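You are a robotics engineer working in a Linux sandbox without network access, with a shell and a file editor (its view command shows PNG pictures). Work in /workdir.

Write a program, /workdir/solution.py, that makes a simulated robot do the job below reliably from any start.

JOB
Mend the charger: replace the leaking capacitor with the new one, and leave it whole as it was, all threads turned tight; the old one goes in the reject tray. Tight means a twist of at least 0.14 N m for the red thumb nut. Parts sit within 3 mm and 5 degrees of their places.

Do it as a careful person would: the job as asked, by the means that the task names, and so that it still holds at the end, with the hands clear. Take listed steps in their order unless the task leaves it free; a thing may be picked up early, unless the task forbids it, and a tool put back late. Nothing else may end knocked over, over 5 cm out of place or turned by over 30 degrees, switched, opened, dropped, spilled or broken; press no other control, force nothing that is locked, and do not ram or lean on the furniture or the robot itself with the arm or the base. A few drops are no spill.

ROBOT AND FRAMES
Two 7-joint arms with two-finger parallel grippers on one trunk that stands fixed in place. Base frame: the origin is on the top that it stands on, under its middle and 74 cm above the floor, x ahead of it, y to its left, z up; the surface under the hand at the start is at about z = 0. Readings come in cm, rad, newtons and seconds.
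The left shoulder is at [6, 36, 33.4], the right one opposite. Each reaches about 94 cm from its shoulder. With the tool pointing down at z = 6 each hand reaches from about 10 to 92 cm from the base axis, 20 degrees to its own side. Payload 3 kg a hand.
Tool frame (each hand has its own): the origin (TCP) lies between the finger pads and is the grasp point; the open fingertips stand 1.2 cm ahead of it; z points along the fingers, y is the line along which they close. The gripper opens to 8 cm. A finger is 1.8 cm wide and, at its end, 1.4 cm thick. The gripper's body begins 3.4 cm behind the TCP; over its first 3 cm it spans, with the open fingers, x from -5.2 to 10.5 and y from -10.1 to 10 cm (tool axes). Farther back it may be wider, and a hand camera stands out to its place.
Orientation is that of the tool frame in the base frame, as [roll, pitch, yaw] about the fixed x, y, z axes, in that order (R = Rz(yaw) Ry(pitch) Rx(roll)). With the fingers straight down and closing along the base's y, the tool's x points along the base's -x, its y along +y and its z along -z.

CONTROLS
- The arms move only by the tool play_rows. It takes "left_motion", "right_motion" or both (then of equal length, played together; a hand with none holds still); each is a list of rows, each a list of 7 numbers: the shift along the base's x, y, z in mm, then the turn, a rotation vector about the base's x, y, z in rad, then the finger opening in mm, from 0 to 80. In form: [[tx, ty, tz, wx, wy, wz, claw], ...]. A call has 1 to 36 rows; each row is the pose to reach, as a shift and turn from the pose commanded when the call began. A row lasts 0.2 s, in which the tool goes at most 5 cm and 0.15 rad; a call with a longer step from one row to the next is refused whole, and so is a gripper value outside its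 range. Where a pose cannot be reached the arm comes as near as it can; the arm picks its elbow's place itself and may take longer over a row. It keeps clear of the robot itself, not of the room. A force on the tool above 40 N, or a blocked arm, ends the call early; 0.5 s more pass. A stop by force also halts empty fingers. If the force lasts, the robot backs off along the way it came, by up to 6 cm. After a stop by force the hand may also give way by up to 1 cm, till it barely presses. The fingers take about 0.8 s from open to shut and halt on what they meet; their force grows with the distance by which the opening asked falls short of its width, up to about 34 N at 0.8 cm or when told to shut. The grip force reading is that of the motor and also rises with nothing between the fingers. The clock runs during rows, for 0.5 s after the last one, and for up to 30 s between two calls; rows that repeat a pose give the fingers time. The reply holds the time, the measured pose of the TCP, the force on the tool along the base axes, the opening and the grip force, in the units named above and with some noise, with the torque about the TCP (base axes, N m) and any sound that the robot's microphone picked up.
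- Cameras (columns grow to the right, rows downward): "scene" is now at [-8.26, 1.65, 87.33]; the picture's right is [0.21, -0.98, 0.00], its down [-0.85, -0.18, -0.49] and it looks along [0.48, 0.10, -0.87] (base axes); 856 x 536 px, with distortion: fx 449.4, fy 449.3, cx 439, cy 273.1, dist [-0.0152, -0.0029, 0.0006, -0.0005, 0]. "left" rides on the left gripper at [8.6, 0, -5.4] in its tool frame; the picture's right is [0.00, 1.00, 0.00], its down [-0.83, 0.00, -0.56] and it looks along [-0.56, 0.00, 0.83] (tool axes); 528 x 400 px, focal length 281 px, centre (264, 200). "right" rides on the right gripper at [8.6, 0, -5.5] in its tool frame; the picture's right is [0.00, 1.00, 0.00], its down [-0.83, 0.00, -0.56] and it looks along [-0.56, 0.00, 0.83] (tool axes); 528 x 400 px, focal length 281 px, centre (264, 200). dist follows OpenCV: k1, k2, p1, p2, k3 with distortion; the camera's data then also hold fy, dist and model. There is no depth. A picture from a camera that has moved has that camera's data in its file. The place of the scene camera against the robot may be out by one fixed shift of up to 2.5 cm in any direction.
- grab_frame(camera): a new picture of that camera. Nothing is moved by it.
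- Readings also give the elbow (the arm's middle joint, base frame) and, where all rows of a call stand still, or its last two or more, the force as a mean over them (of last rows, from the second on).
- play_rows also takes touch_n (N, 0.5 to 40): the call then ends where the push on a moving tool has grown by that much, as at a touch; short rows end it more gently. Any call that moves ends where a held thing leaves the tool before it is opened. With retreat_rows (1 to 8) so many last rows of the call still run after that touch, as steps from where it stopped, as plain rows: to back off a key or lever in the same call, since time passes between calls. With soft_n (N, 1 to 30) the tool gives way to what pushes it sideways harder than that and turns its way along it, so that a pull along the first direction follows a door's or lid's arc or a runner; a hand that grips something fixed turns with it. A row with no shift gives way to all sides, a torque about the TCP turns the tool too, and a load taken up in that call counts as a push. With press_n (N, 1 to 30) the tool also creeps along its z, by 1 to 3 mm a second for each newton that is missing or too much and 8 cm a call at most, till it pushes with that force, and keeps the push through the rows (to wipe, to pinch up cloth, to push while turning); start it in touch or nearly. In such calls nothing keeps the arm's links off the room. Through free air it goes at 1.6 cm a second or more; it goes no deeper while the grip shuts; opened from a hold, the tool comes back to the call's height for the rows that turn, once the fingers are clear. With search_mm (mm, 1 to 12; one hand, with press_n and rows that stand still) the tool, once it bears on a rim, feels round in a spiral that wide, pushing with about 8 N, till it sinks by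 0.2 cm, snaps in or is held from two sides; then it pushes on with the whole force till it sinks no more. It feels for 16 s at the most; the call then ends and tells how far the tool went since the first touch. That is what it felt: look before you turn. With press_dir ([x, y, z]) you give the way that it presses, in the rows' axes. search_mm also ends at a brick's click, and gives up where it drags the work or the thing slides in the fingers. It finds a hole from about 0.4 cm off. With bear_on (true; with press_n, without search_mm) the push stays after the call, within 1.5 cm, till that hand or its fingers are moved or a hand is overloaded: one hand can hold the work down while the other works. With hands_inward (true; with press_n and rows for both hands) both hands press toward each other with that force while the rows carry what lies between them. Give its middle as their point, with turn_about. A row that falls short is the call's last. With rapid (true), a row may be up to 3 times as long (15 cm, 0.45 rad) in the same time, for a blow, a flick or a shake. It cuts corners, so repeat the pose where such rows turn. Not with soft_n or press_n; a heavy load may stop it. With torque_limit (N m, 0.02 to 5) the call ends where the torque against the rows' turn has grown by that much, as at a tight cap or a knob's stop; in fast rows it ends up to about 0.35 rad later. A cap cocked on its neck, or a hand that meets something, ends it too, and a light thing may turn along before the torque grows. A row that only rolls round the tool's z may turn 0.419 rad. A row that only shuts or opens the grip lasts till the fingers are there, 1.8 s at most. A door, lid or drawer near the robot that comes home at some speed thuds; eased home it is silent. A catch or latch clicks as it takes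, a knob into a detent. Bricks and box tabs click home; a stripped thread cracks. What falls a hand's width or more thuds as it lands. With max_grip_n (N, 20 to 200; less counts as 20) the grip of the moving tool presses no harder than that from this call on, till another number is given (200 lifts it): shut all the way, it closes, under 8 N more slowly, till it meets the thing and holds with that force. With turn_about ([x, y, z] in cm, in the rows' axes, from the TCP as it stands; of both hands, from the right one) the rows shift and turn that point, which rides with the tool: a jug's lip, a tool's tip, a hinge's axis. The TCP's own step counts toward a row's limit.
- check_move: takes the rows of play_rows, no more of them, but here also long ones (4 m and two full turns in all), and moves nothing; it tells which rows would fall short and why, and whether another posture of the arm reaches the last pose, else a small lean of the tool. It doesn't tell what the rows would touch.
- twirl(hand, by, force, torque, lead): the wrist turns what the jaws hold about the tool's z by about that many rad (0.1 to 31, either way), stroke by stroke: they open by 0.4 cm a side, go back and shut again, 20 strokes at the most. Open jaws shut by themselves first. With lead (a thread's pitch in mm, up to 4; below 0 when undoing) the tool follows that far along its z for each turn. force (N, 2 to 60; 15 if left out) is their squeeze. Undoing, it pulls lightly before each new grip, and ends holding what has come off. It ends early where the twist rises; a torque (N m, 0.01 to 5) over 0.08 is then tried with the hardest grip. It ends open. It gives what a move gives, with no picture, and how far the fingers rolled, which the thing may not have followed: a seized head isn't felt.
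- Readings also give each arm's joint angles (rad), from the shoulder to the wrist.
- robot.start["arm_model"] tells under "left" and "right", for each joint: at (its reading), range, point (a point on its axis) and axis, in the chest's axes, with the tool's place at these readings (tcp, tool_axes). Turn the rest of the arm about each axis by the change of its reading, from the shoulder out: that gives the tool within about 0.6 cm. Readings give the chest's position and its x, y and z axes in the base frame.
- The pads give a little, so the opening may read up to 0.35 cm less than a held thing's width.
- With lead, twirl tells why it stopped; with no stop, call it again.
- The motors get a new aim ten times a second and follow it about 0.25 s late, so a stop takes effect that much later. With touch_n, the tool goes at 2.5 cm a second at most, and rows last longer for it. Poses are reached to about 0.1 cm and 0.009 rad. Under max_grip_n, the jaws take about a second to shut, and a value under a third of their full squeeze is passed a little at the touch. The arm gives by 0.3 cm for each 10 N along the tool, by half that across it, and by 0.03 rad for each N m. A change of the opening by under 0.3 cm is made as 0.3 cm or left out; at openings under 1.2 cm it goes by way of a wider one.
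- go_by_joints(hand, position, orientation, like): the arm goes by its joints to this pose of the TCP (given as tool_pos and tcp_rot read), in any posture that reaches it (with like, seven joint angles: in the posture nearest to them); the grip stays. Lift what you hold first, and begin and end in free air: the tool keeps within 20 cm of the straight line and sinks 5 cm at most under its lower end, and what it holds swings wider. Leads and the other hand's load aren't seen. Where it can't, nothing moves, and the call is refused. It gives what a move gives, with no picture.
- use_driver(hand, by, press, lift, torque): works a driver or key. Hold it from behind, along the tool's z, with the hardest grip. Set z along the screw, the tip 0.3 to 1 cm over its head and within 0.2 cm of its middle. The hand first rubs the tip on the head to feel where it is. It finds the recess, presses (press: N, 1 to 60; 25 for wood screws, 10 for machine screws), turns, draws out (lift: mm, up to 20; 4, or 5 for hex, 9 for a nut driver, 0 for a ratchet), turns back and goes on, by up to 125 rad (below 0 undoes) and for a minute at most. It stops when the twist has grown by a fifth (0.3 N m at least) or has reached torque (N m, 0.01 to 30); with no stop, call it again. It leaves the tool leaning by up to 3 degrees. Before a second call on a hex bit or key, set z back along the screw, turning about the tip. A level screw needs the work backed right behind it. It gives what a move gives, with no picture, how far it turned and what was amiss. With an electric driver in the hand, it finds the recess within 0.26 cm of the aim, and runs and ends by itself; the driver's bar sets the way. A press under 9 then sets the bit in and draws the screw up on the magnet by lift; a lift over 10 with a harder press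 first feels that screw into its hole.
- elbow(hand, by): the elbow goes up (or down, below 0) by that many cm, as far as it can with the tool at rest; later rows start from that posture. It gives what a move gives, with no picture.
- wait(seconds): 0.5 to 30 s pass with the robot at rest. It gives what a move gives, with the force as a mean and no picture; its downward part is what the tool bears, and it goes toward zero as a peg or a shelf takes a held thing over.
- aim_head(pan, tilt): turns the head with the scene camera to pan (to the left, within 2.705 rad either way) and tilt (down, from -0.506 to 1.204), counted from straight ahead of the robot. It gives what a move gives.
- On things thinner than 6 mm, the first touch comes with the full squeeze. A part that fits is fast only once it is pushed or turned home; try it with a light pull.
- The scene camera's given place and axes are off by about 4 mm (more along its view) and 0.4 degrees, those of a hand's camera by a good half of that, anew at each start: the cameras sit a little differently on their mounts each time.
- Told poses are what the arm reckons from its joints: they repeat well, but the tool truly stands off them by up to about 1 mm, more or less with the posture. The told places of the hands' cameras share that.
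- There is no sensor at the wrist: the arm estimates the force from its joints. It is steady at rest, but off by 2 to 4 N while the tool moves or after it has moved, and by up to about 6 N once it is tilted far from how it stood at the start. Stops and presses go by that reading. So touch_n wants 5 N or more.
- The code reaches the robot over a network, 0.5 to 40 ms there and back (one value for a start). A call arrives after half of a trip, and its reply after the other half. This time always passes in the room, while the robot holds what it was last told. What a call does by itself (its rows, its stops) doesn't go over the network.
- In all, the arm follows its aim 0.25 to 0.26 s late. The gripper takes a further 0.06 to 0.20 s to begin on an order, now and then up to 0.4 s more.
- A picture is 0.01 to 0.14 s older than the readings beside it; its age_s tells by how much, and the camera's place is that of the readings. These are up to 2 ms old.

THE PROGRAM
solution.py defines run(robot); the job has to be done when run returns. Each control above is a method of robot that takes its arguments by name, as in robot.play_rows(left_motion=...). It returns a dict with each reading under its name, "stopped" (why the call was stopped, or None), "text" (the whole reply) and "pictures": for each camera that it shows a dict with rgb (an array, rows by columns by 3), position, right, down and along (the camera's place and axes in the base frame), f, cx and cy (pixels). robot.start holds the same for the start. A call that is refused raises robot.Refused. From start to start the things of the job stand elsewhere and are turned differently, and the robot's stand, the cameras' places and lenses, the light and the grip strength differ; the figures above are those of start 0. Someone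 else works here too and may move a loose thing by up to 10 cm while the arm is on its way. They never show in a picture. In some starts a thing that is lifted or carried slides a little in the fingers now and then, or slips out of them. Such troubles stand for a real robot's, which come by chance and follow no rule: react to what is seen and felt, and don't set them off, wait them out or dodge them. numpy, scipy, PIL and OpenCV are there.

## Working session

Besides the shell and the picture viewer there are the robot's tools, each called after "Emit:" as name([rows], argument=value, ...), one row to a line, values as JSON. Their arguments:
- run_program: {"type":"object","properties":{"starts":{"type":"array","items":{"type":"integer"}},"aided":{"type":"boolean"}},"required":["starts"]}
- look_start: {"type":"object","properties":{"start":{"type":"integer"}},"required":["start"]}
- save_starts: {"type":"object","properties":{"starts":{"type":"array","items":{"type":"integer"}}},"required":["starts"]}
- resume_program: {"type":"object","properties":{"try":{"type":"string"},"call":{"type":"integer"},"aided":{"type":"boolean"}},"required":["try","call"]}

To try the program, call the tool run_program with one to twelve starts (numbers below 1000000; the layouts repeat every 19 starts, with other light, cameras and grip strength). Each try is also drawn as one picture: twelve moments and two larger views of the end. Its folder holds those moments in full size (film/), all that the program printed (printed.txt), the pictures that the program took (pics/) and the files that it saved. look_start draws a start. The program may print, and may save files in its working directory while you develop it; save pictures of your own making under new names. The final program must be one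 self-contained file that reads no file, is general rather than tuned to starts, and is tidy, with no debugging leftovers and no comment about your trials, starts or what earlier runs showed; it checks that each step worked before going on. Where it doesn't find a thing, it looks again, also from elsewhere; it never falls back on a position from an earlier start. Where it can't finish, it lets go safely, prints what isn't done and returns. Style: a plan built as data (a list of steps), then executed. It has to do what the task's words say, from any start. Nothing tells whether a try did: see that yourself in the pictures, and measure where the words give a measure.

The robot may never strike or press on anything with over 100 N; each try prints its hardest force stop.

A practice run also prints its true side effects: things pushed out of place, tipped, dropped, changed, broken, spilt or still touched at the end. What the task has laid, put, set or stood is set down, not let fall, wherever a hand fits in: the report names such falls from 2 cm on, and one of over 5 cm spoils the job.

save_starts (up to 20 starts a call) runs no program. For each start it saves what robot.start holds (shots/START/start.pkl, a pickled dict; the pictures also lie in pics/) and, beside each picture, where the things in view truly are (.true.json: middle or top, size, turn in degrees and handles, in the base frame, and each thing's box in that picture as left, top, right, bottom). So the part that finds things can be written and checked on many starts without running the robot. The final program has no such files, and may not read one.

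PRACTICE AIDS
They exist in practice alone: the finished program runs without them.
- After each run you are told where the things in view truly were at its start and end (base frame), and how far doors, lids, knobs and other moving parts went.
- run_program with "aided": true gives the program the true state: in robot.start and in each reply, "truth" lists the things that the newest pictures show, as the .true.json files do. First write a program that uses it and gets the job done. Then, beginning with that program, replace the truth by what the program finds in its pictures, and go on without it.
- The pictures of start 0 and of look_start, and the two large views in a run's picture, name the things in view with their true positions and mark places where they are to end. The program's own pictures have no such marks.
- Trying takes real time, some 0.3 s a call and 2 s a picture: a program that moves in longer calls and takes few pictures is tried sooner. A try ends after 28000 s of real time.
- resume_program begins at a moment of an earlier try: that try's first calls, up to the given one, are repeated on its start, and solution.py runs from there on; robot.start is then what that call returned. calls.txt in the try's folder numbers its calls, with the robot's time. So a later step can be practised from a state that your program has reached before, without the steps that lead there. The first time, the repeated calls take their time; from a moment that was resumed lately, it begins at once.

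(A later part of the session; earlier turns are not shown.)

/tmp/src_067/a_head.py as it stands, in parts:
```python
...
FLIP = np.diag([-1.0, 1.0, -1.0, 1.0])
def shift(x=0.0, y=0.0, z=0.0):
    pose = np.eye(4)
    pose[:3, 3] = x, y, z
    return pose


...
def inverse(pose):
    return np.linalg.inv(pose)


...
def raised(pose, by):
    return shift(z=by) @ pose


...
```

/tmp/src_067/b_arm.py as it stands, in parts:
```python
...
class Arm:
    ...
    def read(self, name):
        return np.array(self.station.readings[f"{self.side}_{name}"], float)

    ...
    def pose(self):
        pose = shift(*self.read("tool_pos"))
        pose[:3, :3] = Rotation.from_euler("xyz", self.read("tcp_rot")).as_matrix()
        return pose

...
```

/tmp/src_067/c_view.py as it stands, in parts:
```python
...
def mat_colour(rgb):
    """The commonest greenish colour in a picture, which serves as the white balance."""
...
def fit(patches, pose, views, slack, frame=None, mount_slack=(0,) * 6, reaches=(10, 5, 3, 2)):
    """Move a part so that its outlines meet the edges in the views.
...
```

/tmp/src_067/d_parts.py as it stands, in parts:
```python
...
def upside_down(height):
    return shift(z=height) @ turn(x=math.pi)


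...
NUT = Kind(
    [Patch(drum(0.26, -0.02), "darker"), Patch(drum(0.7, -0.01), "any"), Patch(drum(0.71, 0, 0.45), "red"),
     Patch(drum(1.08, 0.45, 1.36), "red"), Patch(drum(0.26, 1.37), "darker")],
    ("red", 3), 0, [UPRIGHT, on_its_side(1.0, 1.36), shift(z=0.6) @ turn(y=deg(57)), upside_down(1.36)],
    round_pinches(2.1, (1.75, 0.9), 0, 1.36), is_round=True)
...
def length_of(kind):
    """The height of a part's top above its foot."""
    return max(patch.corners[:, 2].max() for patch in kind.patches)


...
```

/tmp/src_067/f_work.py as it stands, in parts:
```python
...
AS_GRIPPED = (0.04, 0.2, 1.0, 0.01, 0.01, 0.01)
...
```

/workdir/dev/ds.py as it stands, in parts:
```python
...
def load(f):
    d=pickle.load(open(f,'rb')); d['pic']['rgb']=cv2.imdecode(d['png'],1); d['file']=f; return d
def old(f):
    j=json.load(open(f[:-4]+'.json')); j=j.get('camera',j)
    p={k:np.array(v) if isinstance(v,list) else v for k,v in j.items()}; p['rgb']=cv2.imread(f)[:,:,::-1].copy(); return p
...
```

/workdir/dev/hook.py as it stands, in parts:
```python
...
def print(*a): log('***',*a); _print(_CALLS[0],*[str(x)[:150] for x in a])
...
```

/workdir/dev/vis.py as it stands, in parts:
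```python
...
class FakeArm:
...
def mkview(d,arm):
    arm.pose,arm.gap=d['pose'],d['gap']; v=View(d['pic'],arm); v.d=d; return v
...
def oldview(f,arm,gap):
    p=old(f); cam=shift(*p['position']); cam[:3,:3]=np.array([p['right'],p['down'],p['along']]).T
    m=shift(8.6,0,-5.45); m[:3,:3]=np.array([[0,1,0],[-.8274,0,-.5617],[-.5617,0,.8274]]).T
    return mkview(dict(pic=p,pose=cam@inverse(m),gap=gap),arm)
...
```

Emit:
run_program(starts=[200,201,202,203,204,205,206,207,208,209,210,211])

```text
start 200: the program ran to its end; ended at 1377 s after 582 calls; force stops 0; side effects: none; picture: runs/068_start200/film.png
truly, at the start (base frame, cm): regulator board middle [27.8, 15.0, 7.9], turned -90.0 degrees; slotted guard middle [27.8, 15.0, 9.5], turned -90.0 degrees; new capacitor middle [17.9, 13.3, 1.5], turned 37.0 degrees; red thumb nut middle [27.8, 20.8, 10.9], turned -90.0 degrees; red thumb nut middle [27.8, 9.2, 10.9], turned -90.0 degrees; leaking capacitor middle [27.8, 15.0, 4.2], turned -90.0 degrees; reject tray top [34.0, -5.5, 0.4], turned 86.0 degrees; charger leaflet middle [54.3, 11.9, 13.3], turned -95.0 degrees; reject tray middle [34.0, -5.5, 1.4], turned -94.0 degrees; red plug middle [31.3, -26.2, 0.7], turned -20.0 degrees; charger middle [31.0, 15.0, 5.6], turned -90.0 degrees; yellow plug middle [27.6, -23.4, 0.7], turned -20.0 degrees
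truly, at the end (base frame, cm): regulator board middle [27.7, 15.0, 7.9], turned -89.0 degrees; slotted guard middle [27.6, 15.0, 9.4], turned -89.0 degrees; new capacitor middle [27.5, 14.9, 4.2], turned 91.0 degrees; red thumb nut middle [27.6, 20.7, 10.9], turned -152.0 degrees; red thumb nut middle [27.7, 9.1, 10.9], turned 72.0 degrees; leaking capacitor middle [33.5, -4.2, 1.9], turned -86.0 degrees; reject tray top [34.0, -5.5, 0.4], turned 86.0 degrees; wiring chart middle [59.9, -48.0, 13.3], turned -90.0 degrees; red plug middle [31.3, -26.2, 0.7], turned -20.0 degrees; yellow plug middle [27.6, -23.4, 0.7], turned -20.0 degrees; black plug middle [23.7, -24.2, 0.7], turned -20.0 degrees; white plug middle [20.0, -25.4, 0.7], turned -20.0 degrees
The charger is mended.

start 201: the program ran to its end; ended at 3110 s after 920 calls; force stops 1, the hardest at 40 N; side effects: none; picture: runs/068_start201/film.png
truly, at the start (base frame, cm): regulator board middle [32.8, 15.0, 7.9], turned -90.0 degrees; slotted guard middle [32.8, 15.0, 9.5], turned -90.0 degrees; new capacitor middle [11.5, 0.7, 1.5], turned 174.0 degrees; red thumb nut middle [32.8, 20.8, 10.9], turned -90.0 degrees; red thumb nut middle [32.8, 9.2, 10.9], turned -90.0 degrees; leaking capacitor middle [32.8, 15.0, 4.2], turned -90.0 degrees; reject tray top [38.2, -5.0, 0.4], turned 86.0 degrees; charger leaflet middle [58.7, 7.9, 13.3], turned -91.0 degrees; charger middle [36.0, 15.0, 5.6], turned -90.0 degrees; reject tray middle [38.2, -5.0, 1.4], turned -94.0 degrees; red plug middle [36.3, -26.2, 0.7], turned -20.0 degrees; yellow plug middle [32.6, -23.4, 0.7], turned -20.0 degrees; black plug middle [28.7, -24.2, 0.7], turned -20.0 degrees; white plug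 middle [25.0, -25.4, 0.7], turned -20.0 degrees; wiring chart middle [64.9, -48.0, 13.3], turned -90.0 degrees
truly, at the end (base frame, cm): regulator board middle [32.7, 15.2, 7.9], turned -91.0 degrees; slotted guard middle [32.6, 15.2, 9.4], turned -91.0 degrees; new capacitor middle [32.7, 15.1, 4.2], turned -90.0 degrees; red thumb nut middle [32.8, 20.9, 10.9], turned -33.0 degrees; red thumb nut middle [32.6, 9.3, 10.9], turned 70.0 degrees; leaking capacitor middle [37.7, -4.1, 1.9], turned 98.0 degrees; reject tray top [38.4, -4.9, 0.4], turned 87.0 degrees; wiring chart middle [64.9, -48.0, 13.3], turned -90.0 degrees; red plug middle [36.3, -26.2, 0.7], turned -20.0 degrees; white plug middle [25.0, -25.4, 0.7], turned -20.0 degrees; black plug middle [28.7, -24.2, 0.7], turned -20.0 degrees; yellow plug middle [32.6, -23.4, 0.7], turned -20.0 degrees
While trying to plug in the new capacitor: the new capacitor is not where it was.
While trying to turn the second thumb nut tight: the second nut slipped out of the fingers.
While trying to turn the second thumb nut tight: the second nut does not get tight.
While trying to turn the second thumb nut tight: the second nut does not get tight.
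While trying to turn the second thumb nut tight: the second nut does not get tight.
While trying to turn the second thumb nut tight: the second nut slipped out of the fingers.
The charger is mended.

start 202: the program ran to its end; ended at 1306 s after 577 calls; force stops 0; side effects: none; picture: runs/068_start202/film.png
truly, at the start (base frame, cm): regulator board middle [32.8, 20.0, 7.9], turned -90.0 degrees; spacer sleeve middle [32.8, 25.8, 8.5], turned -90.0 degrees; slotted guard middle [32.8, 20.0, 9.5], turned -90.0 degrees; new capacitor middle [23.8, 24.5, 1.5], turned -41.0 degrees; red thumb nut middle [32.8, 25.8, 10.9], turned -90.0 degrees; red thumb nut middle [32.8, 14.2, 10.9], turned -90.0 degrees; leaking capacitor middle [32.8, 20.0, 4.2], turned -90.0 degrees; reject tray top [43.1, -0.6, 0.4], turned 95.0 degrees; charger leaflet middle [61.9, 18.5, 13.3], turned -86.0 degrees; reject tray middle [43.1, -0.6, 1.4], turned -85.0 degrees
truly, at the end (base frame, cm): regulator board middle [32.7, 20.1, 7.9], turned -90.0 degrees; slotted guard middle [32.7, 20.1, 9.4], turned -91.0 degrees; new capacitor middle [32.7, 20.1, 4.2], turned 90.0 degrees; red thumb nut middle [32.7, 25.8, 10.9], turned -153.0 degrees; red thumb nut middle [32.6, 14.2, 10.9], turned 21.0 degrees; leaking capacitor middle [42.3, -1.4, 1.9], turned -69.0 degrees; reject tray top [43.1, -0.6, 0.4], turned 95.0 degrees; wiring chart middle [64.9, -43.0, 13.3], turned -90.0 degrees
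The charger is mended.

start 203: the program ran to its end; ended at 1359 s after 596 calls; force stops 0; side effects: none; picture: runs/068_start203/film.png
truly, at the start (base frame, cm): regulator board middle [27.8, 25.0, 7.9], turned -90.0 degrees; spacer sleeve middle [27.8, 30.8, 8.5], turned -90.0 degrees; slotted guard middle [27.8, 25.0, 9.5], turned -90.0 degrees; new capacitor middle [36.6, 43.4, 1.5], turned -31.0 degrees; red thumb nut middle [27.8, 30.8, 10.9], turned -90.0 degrees; red thumb nut middle [27.8, 19.2, 10.9], turned -90.0 degrees; leaking capacitor middle [27.8, 25.0, 4.2], turned -90.0 degrees; reject tray top [32.1, 5.7, 0.4], turned 87.0 degrees; charger leaflet middle [54.2, 20.5, 13.3], turned -100.0 degrees; charger middle [31.0, 25.0, 5.6], turned -90.0 degrees; reject tray middle [32.1, 5.7, 1.4], turned -93.0 degrees
truly, at the end (base frame, cm): regulator board middle [27.6, 25.1, 7.9], turned -90.0 degrees; slotted guard middle [27.6, 25.1, 9.4], turned -90.0 degrees; new capacitor middle [27.6, 25.0, 4.2], turned 91.0 degrees; red thumb nut middle [27.6, 30.8, 10.9], turned -151.0 degrees; red thumb nut middle [27.6, 19.2, 10.9], turned 76.0 degrees; leaking capacitor middle [31.4, 6.5, 1.9], turned -83.0 degrees; reject tray top [32.1, 5.7, 0.4], turned 87.0 degrees; wiring chart middle [59.9, -38.0, 13.3], turned -90.0 degrees
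The charger is mended.

start 204: the program ran to its end; ended at 1318 s after 557 calls; force stops 0; side effects: none; picture: runs/068_start204/film.png
truly, at the start (base frame, cm): regulator board middle [32.8, 15.0, 7.9], turned -90.0 degrees; slotted guard middle [32.8, 15.0, 9.5], turned -90.0 degrees; new capacitor middle [17.6, -0.6, 1.5], turned 77.0 degrees; red thumb nut middle [32.8, 20.8, 10.9], turned -90.0 degrees; red thumb nut middle [32.8, 9.2, 10.9], turned -90.0 degrees; leaking capacitor middle [32.8, 15.0, 4.2], turned -90.0 degrees; reject tray top [39.7, -8.2, 0.4], turned 112.0 degrees; charger leaflet middle [57.8, 15.6, 13.3], turned -89.0 degrees; charger middle [36.0, 15.0, 5.6], turned -90.0 degrees; reject tray middle [39.7, -8.2, 1.4], turned -68.0 degrees
truly, at the end (base frame, cm): regulator board middle [32.5, 15.0, 7.9], turned -89.0 degrees; spacer sleeve middle [32.5, 20.8, 8.5], turned -95.0 degrees; slotted guard middle [32.4, 14.9, 9.4], turned -90.0 degrees; new capacitor middle [32.5, 14.9, 4.2], turned 90.0 degrees; red thumb nut middle [32.5, 20.7, 10.9], turned -150.0 degrees; red thumb nut middle [32.5, 9.1, 10.9], turned 4.0 degrees; leaking capacitor middle [39.1, -7.4, 1.9], turned -59.0 degrees; reject tray top [39.7, -8.2, 0.4], turned 112.0 degrees; wiring chart middle [64.9, -48.0, 13.3], turned -90.0 degrees; red plug middle [36.3, -26.2, 0.7], turned -20.0 degrees; white plug middle [25.0, -25.4, 0.7], turned -20.0 degrees; black plug middle [28.7, -24.2, 0.7], turned -20.0 degrees; yellow plug middle [32.6, -23.4, 0.7], turned -20.0 degrees
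The charger is mended.

start 205: the program ran to its end; ended at 985 s after 643 calls; force stops 0; side effects: new capacitor on the floor; picture: runs/068_start205/film.png
truly, at the start (base frame, cm): regulator board middle [32.8, 15.0, 7.9], turned -90.0 degrees; spacer sleeve middle [32.8, 20.8, 8.5], turned -90.0 degrees; slotted guard middle [32.8, 15.0, 9.5], turned -90.0 degrees; new capacitor middle [22.9, 23.0, 1.5], turned 166.0 degrees; red thumb nut middle [32.8, 20.8, 10.9], turned -90.0 degrees; red thumb nut middle [32.8, 9.2, 10.9], turned -90.0 degrees; leaking capacitor middle [32.8, 15.0, 4.2], turned -90.0 degrees; reject tray top [39.6, -2.9, 0.4], turned 90.0 degrees; charger leaflet middle [59.6, 20.4, 13.3], turned -83.0 degrees; reject tray middle [39.6, -2.9, 1.4], turned -90.0 degrees; charger middle [36.0, 15.0, 5.6], turned -90.0 degrees
truly, at the end (base frame, cm): regulator board middle [26.2, -10.0, 2.9], turned -105.0 degrees; spacer sleeve middle [35.0, -12.1, 1.6], turned -107.0 degrees; spacer sleeve middle [19.0, -2.1, 1.6], turned -94.0 degrees; slotted guard middle [26.0, -10.1, 0.8], turned -105.0 degrees; new capacitor middle [49.8, 20.1, -72.5], turned 147.0 degrees; red thumb nut middle [17.1, 15.0, 0.7], turned -113.0 degrees; red thumb nut middle [17.1, 10.1, 0.7], turned 131.0 degrees; leaking capacitor middle [40.2, -2.3, 1.9], turned 9.0 degrees; reject tray top [39.6, -2.9, 0.4], turned 90.0 degrees; wiring chart middle [64.9, -48.0, 13.3], turned -90.0 degrees; red plug middle [36.3, -26.2, 0.7], turned -20.0 degrees; white plug middle [25.0, -25.4, 0.7], turned -20.0 degrees; black plug middle [28.7, -24.2, 0.7], turned -20.0 degrees; yellow plug middle [32.6, -23.4, 0.7], turned -20.0 degrees
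While trying to plug in the new capacitor: the new capacitor slipped out of the fingers.
While trying to plug in the new capacitor: the new capacitor is nowhere to be seen.
While trying to plug in the new capacitor: the new capacitor is nowhere to be seen.
While trying to plug in the new capacitor: the new capacitor is nowhere to be seen.
While trying to plug in the new capacitor: the new capacitor is nowhere to be seen.
While trying to plug in the new capacitor: the new capacitor is nowhere to be seen.
While trying to plug in the new capacitor: the new capacitor is nowhere to be seen.
While trying to plug in the new capacitor: the new capacitor is nowhere to be seen.
Not done: plug in the new capacitor; put the board back; put the second sleeve back; put the first sleeve back; put the guard back; turn the second thumb nut tight; turn the first thumb nut tight; take the hands away.

start 206: the program ran to its end; ended at 1330 s after 580 calls; force stops 0; side effects: none; picture: runs/068_start206/film.png
truly, at the start (base frame, cm): regulator board middle [22.8, 20.0, 7.9], turned -90.0 degrees; slotted guard middle [22.8, 20.0, 9.5], turned -90.0 degrees; new capacitor middle [11.3, 17.3, 1.5], turned -106.0 degrees; red thumb nut middle [22.8, 25.8, 10.9], turned -90.0 degrees; red thumb nut middle [22.8, 14.2, 10.9], turned -90.0 degrees; reject tray top [27.9, -0.5, 0.4], turned 86.0 degrees; charger leaflet middle [46.4, 26.0, 13.3], turned -87.0 degrees; reject tray middle [27.9, -0.5, 1.4], turned -94.0 degrees; charger middle [26.0, 20.0, 5.6], turned -90.0 degrees
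truly, at the end (base frame, cm): regulator board middle [22.7, 20.1, 7.9], turned -90.0 degrees; slotted guard middle [22.7, 20.1, 9.4], turned -91.0 degrees; new capacitor middle [22.7, 20.0, 4.2], turned 90.0 degrees; red thumb nut middle [22.7, 25.8, 10.9], turned 12.0 degrees; red thumb nut middle [22.7, 14.2, 10.9], turned 88.0 degrees; leaking capacitor middle [28.7, 0.3, 1.9], turned 8.0 degrees; reject tray top [27.9, -0.5, 0.4], turned 86.0 degrees; wiring chart middle [54.9, -43.0, 13.3], turned -90.0 degrees
The charger is mended.

start 207: the program ran to its end; ended at 1291 s after 576 calls; force stops 0; side effects: none; picture: runs/068_start207/film.png
truly, at the start (base frame, cm): regulator board middle [32.8, 15.0, 7.9], turned -90.0 degrees; slotted guard middle [32.8, 15.0, 9.5], turned -90.0 degrees; new capacitor middle [24.1, -9.1, 1.5], turned 48.0 degrees; red thumb nut middle [32.8, 20.8, 10.9], turned -90.0 degrees; red thumb nut middle [32.8, 9.2, 10.9], turned -90.0 degrees; leaking capacitor middle [32.8, 15.0, 4.2], turned -90.0 degrees; reject tray top [39.2, -6.0, 0.4], turned 101.0 degrees; charger leaflet middle [60.6, 20.9, 13.3], turned -97.0 degrees; charger middle [36.0, 15.0, 5.6], turned -90.0 degrees; wiring chart middle [64.9, -48.0, 13.3], turned -90.0 degrees
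truly, at the end (base frame, cm): regulator board middle [32.7, 15.1, 7.9], turned -90.0 degrees; spacer sleeve middle [32.7, 20.8, 8.5], turned -95.0 degrees; slotted guard middle [32.7, 15.1, 9.4], turned -90.0 degrees; new capacitor middle [32.7, 14.9, 4.2], turned 90.0 degrees; red thumb nut middle [32.7, 20.8, 10.9], turned 47.0 degrees; red thumb nut middle [32.7, 9.2, 10.9], turned 78.0 degrees; leaking capacitor middle [37.9, -7.3, 1.9], turned 18.0 degrees; reject tray top [39.2, -6.0, 0.4], turned 101.0 degrees; wiring chart middle [64.9, -48.0, 13.3], turned -90.0 degrees; red plug middle [36.3, -26.2, 0.7], turned -20.0 degrees; white plug middle [25.0, -25.4, 0.7], turned -20.0 degrees; black plug middle [28.7, -24.2, 0.7], turned -20.0 degrees; yellow plug middle [32.6, -23.4, 0.7], turned -20.0 degrees
While trying to turn the second thumb nut tight: the second nut is not where it was.
The charger is mended.

start 208: the program ran to its end; ended at 1288 s after 549 calls; force stops 0; side effects: none; picture: runs/068_start208/film.png
truly, at the start (base frame, cm): regulator board middle [32.8, 20.0, 7.9], turned -90.0 degrees; slotted guard middle [32.8, 20.0, 9.5], turned -90.0 degrees; new capacitor middle [28.3, -4.9, 1.5], turned 102.0 degrees; red thumb nut middle [32.8, 25.8, 10.9], turned -90.0 degrees; red thumb nut middle [32.8, 14.2, 10.9], turned -90.0 degrees; leaking capacitor middle [32.8, 20.0, 4.2], turned -90.0 degrees; reject tray top [38.5, 1.6, 0.4], turned 95.0 degrees; charger leaflet middle [58.0, 10.7, 13.3], turned -82.0 degrees; reject tray middle [38.5, 1.6, 1.4], turned -85.0 degrees; red plug middle [36.3, -21.2, 0.7], turned -20.0 degrees; yellow plug middle [32.6, -18.4, 0.7], turned -20.0 degrees; black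 plug middle [28.7, -19.2, 0.7], turned -20.0 degrees; capacitor holder middle [26.4, 6.4, 0.6], turned -95.0 degrees; white plug middle [25.0, -20.4, 0.7], turned -20.0 degrees; charger middle [36.0, 20.0, 5.6], turned -90.0 degrees
truly, at the end (base frame, cm): regulator board middle [32.7, 20.1, 7.9], turned -90.0 degrees; slotted guard middle [32.7, 20.1, 9.4], turned -90.0 degrees; new capacitor middle [32.7, 20.0, 4.2], turned 90.0 degrees; red thumb nut middle [32.7, 25.8, 10.9], turned -150.0 degrees; red thumb nut middle [32.7, 14.2, 10.9], turned 27.0 degrees; leaking capacitor middle [37.9, 1.4, 1.9], turned 111.0 degrees; reject tray top [38.5, 1.6, 0.4], turned 95.0 degrees; wiring chart middle [64.9, -43.0, 13.3], turned -90.0 degrees
The charger is mended.

start 209: the program ran to its end; ended at 1352 s after 564 calls; force stops 0; side effects: none; picture: runs/068_start209/film.png
truly, at the start (base frame, cm): regulator board middle [32.8, 15.0, 7.9], turned -90.0 degrees; slotted guard middle [32.8, 15.0, 9.5], turned -90.0 degrees; new capacitor middle [24.1, 18.1, 1.5], turned 151.0 degrees; red thumb nut middle [32.8, 20.8, 10.9], turned -90.0 degrees; red thumb nut middle [32.8, 9.2, 10.9], turned -90.0 degrees; leaking capacitor middle [32.8, 15.0, 4.2], turned -90.0 degrees; reject tray top [38.5, -1.2, 0.4], turned 97.0 degrees; charger leaflet middle [56.7, 16.8, 13.3], turned -89.0 degrees; reject tray middle [38.5, -1.2, 1.4], turned -83.0 degrees; red plug middle [36.3, -26.2, 0.7], turned -20.0 degrees; charger middle [36.0, 15.0, 5.6], turned -90.0 degrees; yellow plug middle [32.6, -23.4, 0.7], turned -20.0 degrees; capacitor holder middle [25.1, 0.4, 0.6], turned -119.0 degrees; black plug middle [28.7, -24.2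, 0.7], turned -20.0 degrees
truly, at the end (base frame, cm): regulator board middle [32.6, 15.0, 7.9], turned -90.0 degrees; spacer sleeve middle [32.6, 20.8, 8.5], turned -97.0 degrees; slotted guard middle [32.6, 15.0, 9.4], turned -90.0 degrees; new capacitor middle [32.6, 15.0, 4.2], turned 90.0 degrees; red thumb nut middle [32.6, 20.8, 10.9], turned -155.0 degrees; red thumb nut middle [32.6, 9.2, 10.9], turned -171.0 degrees; leaking capacitor middle [37.8, -1.9, 1.9], turned -71.0 degrees; reject tray top [38.5, -1.2, 0.4], turned 97.0 degrees; wiring chart middle [64.9, -48.0, 13.3], turned -90.0 degrees; red plug middle [36.3, -26.2, 0.7], turned -20.0 degrees; white plug middle [25.0, -25.4, 0.7], turned -20.0 degrees; black plug middle [28.7, -24.2, 0.7], turned -20.0 degrees; yellow plug middle [32.6, -23.4, 0.7], turned -20.0 degrees
The charger is mended.

start 210: the program ran to its end; ended at 1304 s after 551 calls; force stops 0; side effects: none; picture: runs/068_start210/film.png
truly, at the start (base frame, cm): regulator board middle [22.8, 15.0, 7.9], turned -90.0 degrees; slotted guard middle [22.8, 15.0, 9.5], turned -90.0 degrees; new capacitor middle [12.3, 9.3, 1.5], turned 173.0 degrees; red thumb nut middle [22.8, 20.8, 10.9], turned -90.0 degrees; red thumb nut middle [22.8, 9.2, 10.9], turned -90.0 degrees; reject tray top [34.2, -1.0, 0.4], turned 89.0 degrees; charger leaflet middle [51.0, 14.0, 13.3], turned -89.0 degrees; reject tray middle [34.2, -1.0, 1.4], turned -91.0 degrees; charger middle [26.0, 15.0, 5.6], turned -90.0 degrees
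truly, at the end (base frame, cm): regulator board middle [22.6, 15.0, 7.9], turned -90.0 degrees; slotted guard middle [22.6, 15.0, 9.4], turned -90.0 degrees; new capacitor middle [22.7, 15.0, 4.2], turned 90.0 degrees; red thumb nut middle [22.6, 20.7, 10.9], turned -154.0 degrees; red thumb nut middle [22.6, 9.1, 10.9], turned 90.0 degrees; leaking capacitor middle [33.5, -0.1, 1.9], turned -80.0 degrees; reject tray top [34.2, -1.0, 0.4], turned 89.0 degrees; wiring chart middle [54.9, -48.0, 13.3], turned -90.0 degrees; red plug middle [26.3, -26.2, 0.7], turned -20.0 degrees
The charger is mended.

start 211: the program ran to its end; ended at 1329 s after 602 calls; force stops 0; side effects: none; picture: runs/068_start211/film.png
truly, at the start (base frame, cm): regulator board middle [32.8, 15.0, 7.9], turned -90.0 degrees; slotted guard middle [32.8, 15.0, 9.5], turned -90.0 degrees; new capacitor middle [25.0, -8.4, 1.5], turned 135.0 degrees; red thumb nut middle [32.8, 20.8, 10.9], turned -90.0 degrees; red thumb nut middle [32.8, 9.2, 10.9], turned -90.0 degrees; leaking capacitor middle [32.8, 15.0, 4.2], turned -90.0 degrees; reject tray top [41.8, -3.3, 0.4], turned 97.0 degrees; charger leaflet middle [59.4, 10.4, 13.3], turned -90.0 degrees; reject tray middle [41.8, -3.3, 1.4], turned -83.0 degrees; wiring chart middle [64.9, -48.0, 13.3], turned -90.0 degrees
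truly, at the end (base frame, cm): regulator board middle [32.8, 15.1, 7.9], turned -90.0 degrees; spacer sleeve middle [32.8, 9.3, 8.5], turned -90.0 degrees; slotted guard middle [32.8, 15.1, 9.4], turned -90.0 degrees; new capacitor middle [32.8, 15.0, 4.2], turned 91.0 degrees; red thumb nut middle [32.8, 20.8, 10.9], turned -68.0 degrees; red thumb nut middle [32.8, 9.2, 10.9], turned 61.0 degrees; leaking capacitor middle [40.6, -1.9, 1.9], turned -74.0 degrees; reject tray top [41.8, -3.3, 0.4], turned 97.0 degrees; wiring chart middle [64.9, -48.0, 13.3], turned -90.0 degrees; red plug middle [36.3, -26.2, 0.7], turned -20.0 degrees; white plug middle [25.0, -25.4, 0.7], turned -20.0 degrees; black plug middle [28.7, -24.2, 0.7], turned -20.0 degrees; yellow plug middle [32.6, -23.4, 0.7], turned -20.0 degrees
While trying to put the board back: the board slipped out of the fingers.
While trying to turn the second thumb nut tight: the second nut is not where it was.
The charger is mended.
```

```bash
cd /workdir; sed -n '1,3p' runs/068_start201/calls.txt | cut -c1-200; awk '$1>=470' runs/068_start201/calls.txt | grep -n "twirl\|press" | cut -c1-110 | head -50; ls runs/068_start201/pics | wc -l; ls runs/068_start205/pics | tail -70 | head -30 | tr '\n' ' '
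```

```text
1 0.0 s check_move
2 1.4 s play_rows
3 2.2 s go_by_joints
60:529 1028.2 s twirl
62:531 1096.1 s twirl
66:535 1166.0 s twirl
68:537 1233.9 s twirl
70:539 1302.0 s twirl
73:542 1371.5 s twirl
77:546 1441.6 s twirl
89:558 1462.7 s twirl
129:598 1573.8 s twirl
133:602 1643.0 s twirl
137:606 1712.5 s twirl
139:608 1780.6 s twirl
142:611 1849.8 s twirl
144:613 1917.3 s twirl
146:615 1985.4 s twirl
158:627 2006.5 s twirl
200:669 2124.4 s twirl
202:671 2192.5 s twirl
204:673 2260.6 s twirl
207:676 2329.1 s twirl
210:679 2398.1 s twirl
213:682 2466.9 s twirl
215:684 2535.0 s twirl
229:698 2558.1 s twirl
347:816 2760.3 s twirl
349:818 2827.9 s twirl
351:820 2855.4 s twirl
410:879 2978.7 s twirl
412:881 3046.4 s twirl
416:885 3067.8 s twirl
238
532_right.json 532_right.png 536_right.json 536_right.png 540_right.json 540_right.png 544_right.json 544_right.png 548_right.json 548_right.png 552_right.json 552_right.png 556_right.json 556_right.png 561_right.json 561_right.png 567_right.json 567_right.png 571_right.json 571_right.png 575_right.json 575_right.png 579_right.json 579_right.png 583_right.json 583_right.png 587_right.json 587_right.png 591_right.json 591_right.png 
```

View /workdir/runs/068_start201/film.png

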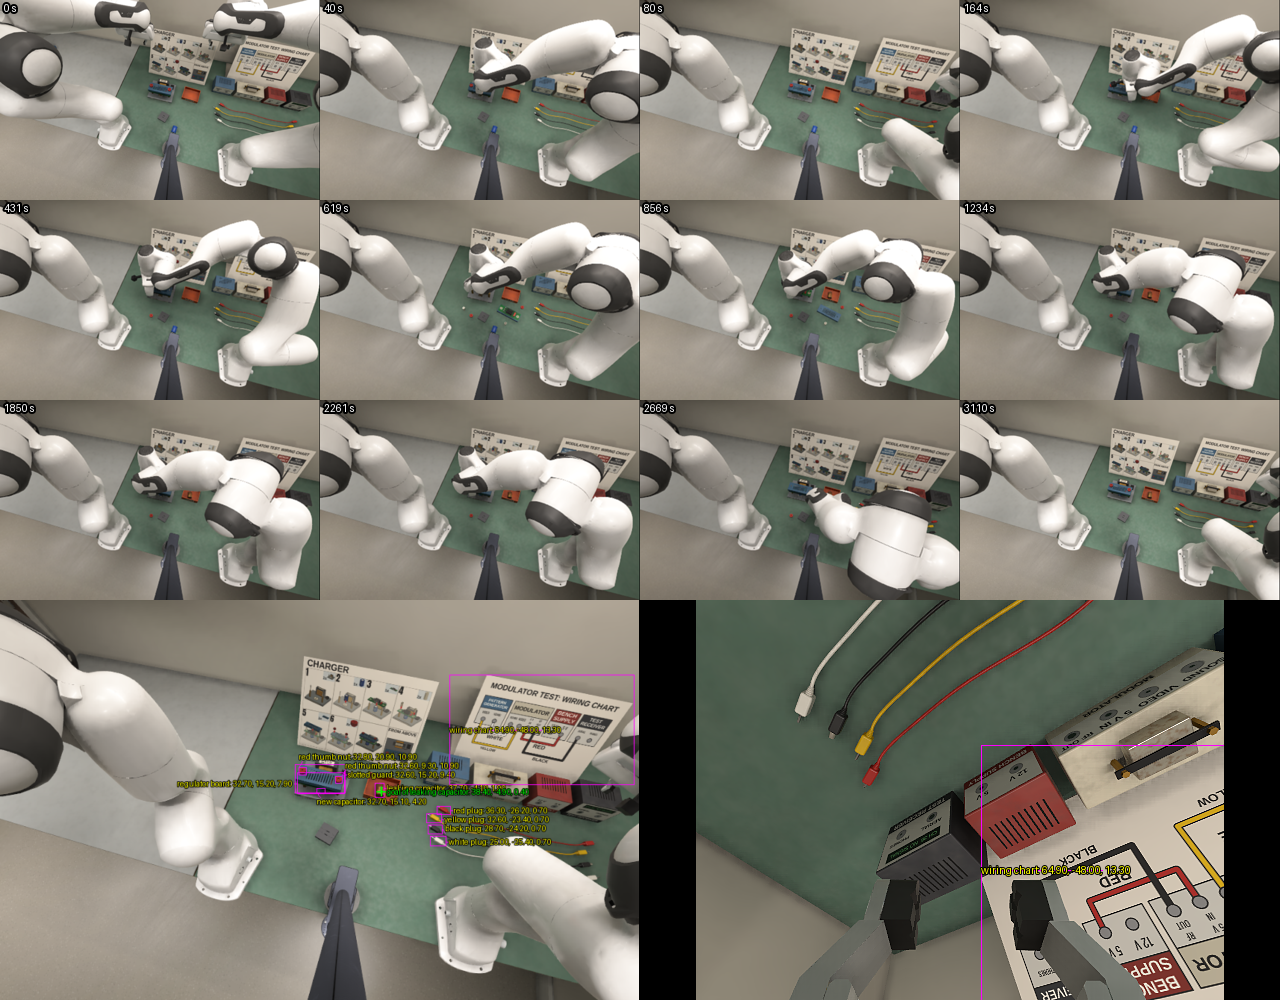

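```bash
cd /workdir; ls runs/068_start201/pics | grep png | awk -F_ '$1>=480 && $1<=815{printf "%s ", $1}'; echo; sed -n '1,12p' dev/mont.py; cat dev/ds.py | head -20
```

```text
488 492 497 505 515 519 524 534 538 542 546 551 559 593 597 613 617 621 626 635 666 670 686 690 694 699 706 739 743 761 765 769 774 784 788 792 796 801 
import sys,cv2,numpy as np
# mont.py out cols scale rot files...
out,cols,sc,rot=sys.argv[1],int(sys.argv[2]),float(sys.argv[3]),int(sys.argv[4])
ims=[]
for f in sys.argv[5:]:
    crop=None
    if ':' in f: f,c=f.split(':'); crop=[int(x) for x in c.split(',')]
    im=cv2.imread(f)
    if crop: im=im[crop[1]:crop[3],crop[0]:crop[2]]
    if rot: im=im[::-1,::-1].copy()
    im=cv2.resize(im,None,fx=sc,fy=sc,interpolation=cv2.INTER_CUBIC if sc>1 else cv2.INTER_AREA)
    cv2.putText(im,f.split('/')[-1][:-4],(4,14),0,0.5,(0,255,255),1); ims.append(im)
import pickle,glob,json,cv2,numpy as np
def load(f):
    d=pickle.load(open(f,'rb')); d['pic']['rgb']=cv2.imdecode(d['png'],1); d['file']=f; return d
def old(f):
    j=json.load(open(f[:-4]+'.json')); j=j.get('camera',j)
    p={k:np.array(v) if isinstance(v,list) else v for k,v in j.items()}; p['rgb']=cv2.imread(f)[:,:,::-1].copy(); return p
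def proj(p,X):
    d=np.array(X,float)-p['position']; z=d@p['along']; return np.stack([p['cx']+p['f']*(d@p['right'])/z,p['cy']+p['f']*(d@p['down'])/z],-1)
def tr(d,n): return [t for t in d['truth'] if t['name']==n and 'centre' in t]
```

```bash
cd /workdir; P=runs/068_start201/pics; python3 dev/mont.py /tmp/m.png 4 1.3 0 $(for n in 488 492 497 505 515 519 524 551 559 593 597 784; do echo $P/${n}_right.png:144,110,384,350; done); sed -n '480,530p' runs/068_start201/calls.txt | awk '{printf "%s:%s ", $1, substr($4,1,4)}'
```

```text
480:grab 481:chec 482:chec 483:play 484:grab 485:chec 486:play 487:chec 488:play 489:grab 490:play 491:play 492:play 493:play 494:chec 495:play 496:chec 497:chec 498:play 499:grab 500:chec 501:chec 502:play 503:grab 504:chec 505:chec 506:play 507:grab 508:chec 509:chec 510:play 511:grab 512:chec 513:play 514:chec 515:play 516:grab 517:play 518:play 519:play 520:play 521:chec 522:play 523:grab 524:play 525:play 526:play 527:play 528:play 529:twir 530:play 
```

View /tmp/m.png

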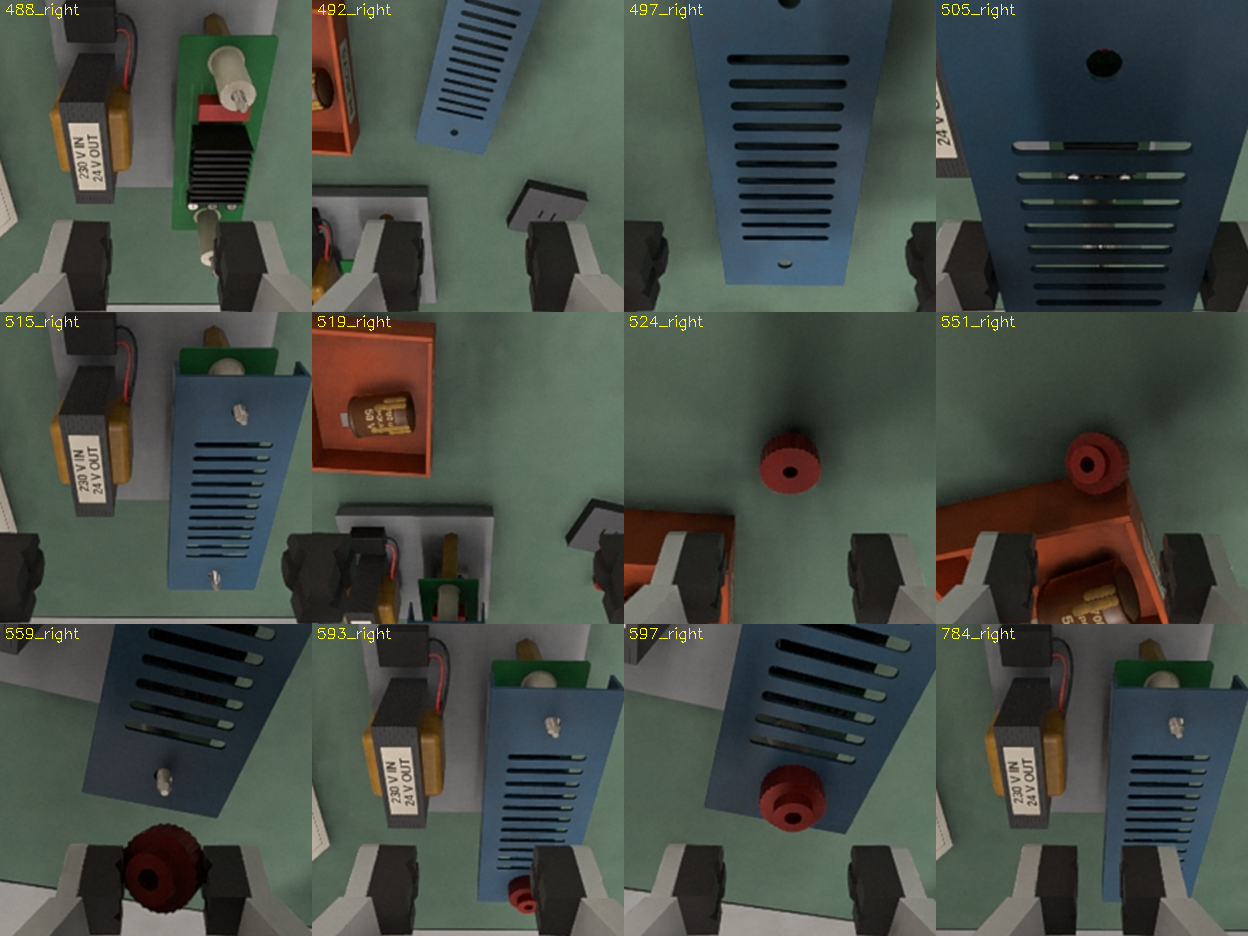

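```bash
cd /workdir; cat > dev/ud.py <<'E'
exec(open('/workdir/dev/vis.py').read())
def both(v,pose,tool,kind=NUT):
    out=[]
    for p in (pose,pose@upside_down(length_of(kind))):
        f=max((fit(kind.patches,raised(p,-s),[v],AS_GRIPPED,tool,reaches=(14,8,4,2)) for s in (0,.7,1.4,-.5)),key=lambda f:f.support); out.append(f)
    return ' '.join('s%.2f m%.0f z%.1f'%(f.support,f.merit,(inverse(tool)@f.pose@shift(z=.68))[2,3]) for f in out),out[1].support-out[0].support
L=[]
for r in sorted(glob.glob('runs/06[47]_*')+glob.glob('runs/059_*')):
    for f in sorted(glob.glob(r+'/v*.pkl')):
        d=pickle.load(open(f,'rb'))
        if d['tag'].startswith('gauge/') and d['step'] in (17,18):
            d=load(f); a=FakeArm(); a.mount,a.white=d['mount'],d['white']; v=mkview(d,a)
            off=d['state']['things']['second nut' if d['step']==17 else 'first nut'][1]
            t,dd=both(v,d['pose']@off,d['pose']); L.append((dd,t,f[5:]))
L.sort(reverse=True); print(len(L))
for x in L[:8]+L[-2:]: print('%.2f'%x[0],*x[1:])
a=FakeArm(); a.white=mat_colour(old('runs/068_start201/pics/524_right.png')['rgb'])
for n in (559,635,706,801):
    v=oldview('runs/068_start201/pics/%d_right.png'%n,a,2.1)
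    print(n,both(v,v.tool@shift(z=1.75)@FLIP,v.tool))
E
python3 dev/ud.py; cat runs/068_start205/calls.txt | sed -n '268,330p' | awk '{printf "%s:%s:%s ", $1,$2, substr($4,1,4)}'; ls runs/068_start205/pics | grep png | awk -F_ '$1>=270 && $1<=400{printf "%s ", $0}'
```

```text
62
-0.16 s0.69 m39 z1.1 s0.52 m32 z0.7 064_start125/v082.pkl
-0.19 s0.63 m34 z1.1 s0.45 m24 z0.8 067_start149/v081.pkl
-0.19 s0.60 m30 z1.0 s0.42 m20 z0.5 067_start149/v077.pkl
-0.19 s0.62 m32 z1.0 s0.43 m21 z0.6 064_start149/v083.pkl
-0.20 s0.74 m44 z1.1 s0.55 m36 z0.7 064_start121/v068.pkl
-0.20 s0.57 m27 z1.1 s0.37 m14 z0.6 059_start115/v074.pkl
-0.21 s0.70 m40 z1.1 s0.50 m30 z0.8 059_start116/v067.pkl
-0.24 s0.74 m44 z1.1 s0.49 m30 z0.8 067_start138/v068.pkl
-0.52 s0.88 m56 z1.0 s0.36 m13 z0.7 059_start119/v063.pkl
-0.54 s0.80 m48 z1.4 s0.26 m1 z1.0 067_start137/v071.pkl
559 ('s0.51 m20 z1.2 s0.51 m30 z0.7', np.float64(0.002442815900510764))
635 ('s0.46 m18 z1.2 s0.45 m22 z0.9', np.float64(-0.01296418369589103))
706 ('s0.42 m14 z1.3 s0.50 m29 z1.0', np.float64(0.08775811209439527))
801 ('s0.00 m0 z1.1 s0.24 m-1 z0.5', np.float64(0.24324324324324326))
268:646.2:chec 269:648.4:play 270:648.4:grab 271:648.7:chec 272:649.6:play 273:649.6:chec 274:654.7:play 275:654.7:grab 276:657.0:play 277:657.9:play 278:659.0:play 279:660.5:play 280:661.4:play 281:662.4:chec 282:662.4:chec 283:667.1:play 284:668.6:play 285:672.3:play 286:673.6:play 287:674.7:play 288:674.8:grab 289:675.1:chec 290:675.1:chec 291:679.8:play 292:679.9:grab 293:680.3:chec 294:683.8:play 295:685.0:go_b 296:687.2:go_b 297:688.2:play 298:689.9:play 299:692.3:go_b 300:694.8:go_b 301:694.8:chec 302:696.1:play 303:696.1:chec 304:701.5:play 305:701.5:grab 306:703.8:play 307:704.7:play 308:706.0:play 309:707.5:play 310:708.4:play 311:708.4:chec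 312:709.9:play 313:710.0:chec 314:714.5:play 315:715.5:go_b 316:717.9:go_b 317:720.5:go_b 318:722.2:play 319:723.1:play 320:725.4:go_b 321:725.4:chec 322:725.4:chec 323:728.4:play 324:728.5:grab 325:728.7:chec 326:728.7:chec 327:732.2:play 328:732.2:grab 329:732.3:chec 330:732.3:chec 272_right.png 283_right.png 291_right.png 295_right.png 299_right.png 305_right.png 318_right.png 322_right.png 336_left.png 356_right.png 360_right.png 364_right.png 368_right.png 372_right.png 376_right.png 380_right.png 384_right.png 389_right.png 394_right.png 398_right.png 
```

```bash
cd /workdir; P=runs/068_start201/pics; Q=runs/068_start205/pics; python3 dev/mont.py /tmp/m.png 3 0.75 0 $P/635_right.png $P/706_right.png $P/801_right.png $Q/322_right.png $Q/336_left.png $Q/356_right.png $Q/360_right.png $Q/364_right.png $Q/372_right.png; python3 -c "
import json
for n in ('322_right','336_left','356_right'): print(json.load(open('/workdir/runs/068_start205/pics/%s.json'%n)))" | cut -c1-250; ls runs/068_start205/film
```

```text
{'position': [17.31, -13.59, 23.42], 'right': [-1.0, -0.0082, 0.0041], 'down': [-0.0045, 0.8276, 0.5613], 'along': [-0.008, 0.5613, -0.8276], 'f': 281.2, 'cx': 264.0, 'cy': 200.0, 'age_s': 0.111}
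{'position': [7.76, -9.27, 11.14], 'right': [-0.0147, 0.9999, 0.0042], 'down': [0.8253, 0.0098, 0.5646], 'along': [0.5645, 0.0118, -0.8253], 'f': 281.2, 'cx': 264.0, 'cy': 200.0, 'age_s': 0.099}
{'position': [36.01, 1.14, 23.37], 'right': [-1.0, -0.0035, -0.0002], 'down': [-0.003, 0.8239, 0.5667], 'along': [-0.0018, 0.5667, -0.8239], 'f': 281.2, 'cx': 264.0, 'cy': 200.0, 'age_s': 0.129}
00_0s.png
01_18s.png
02_41s.png
03_60s.png
04_88s.png
05_166s.png
06_292s.png
07_473s.png
08_585s.png
09_684s.png
10_843s.png
11_985s.png
```

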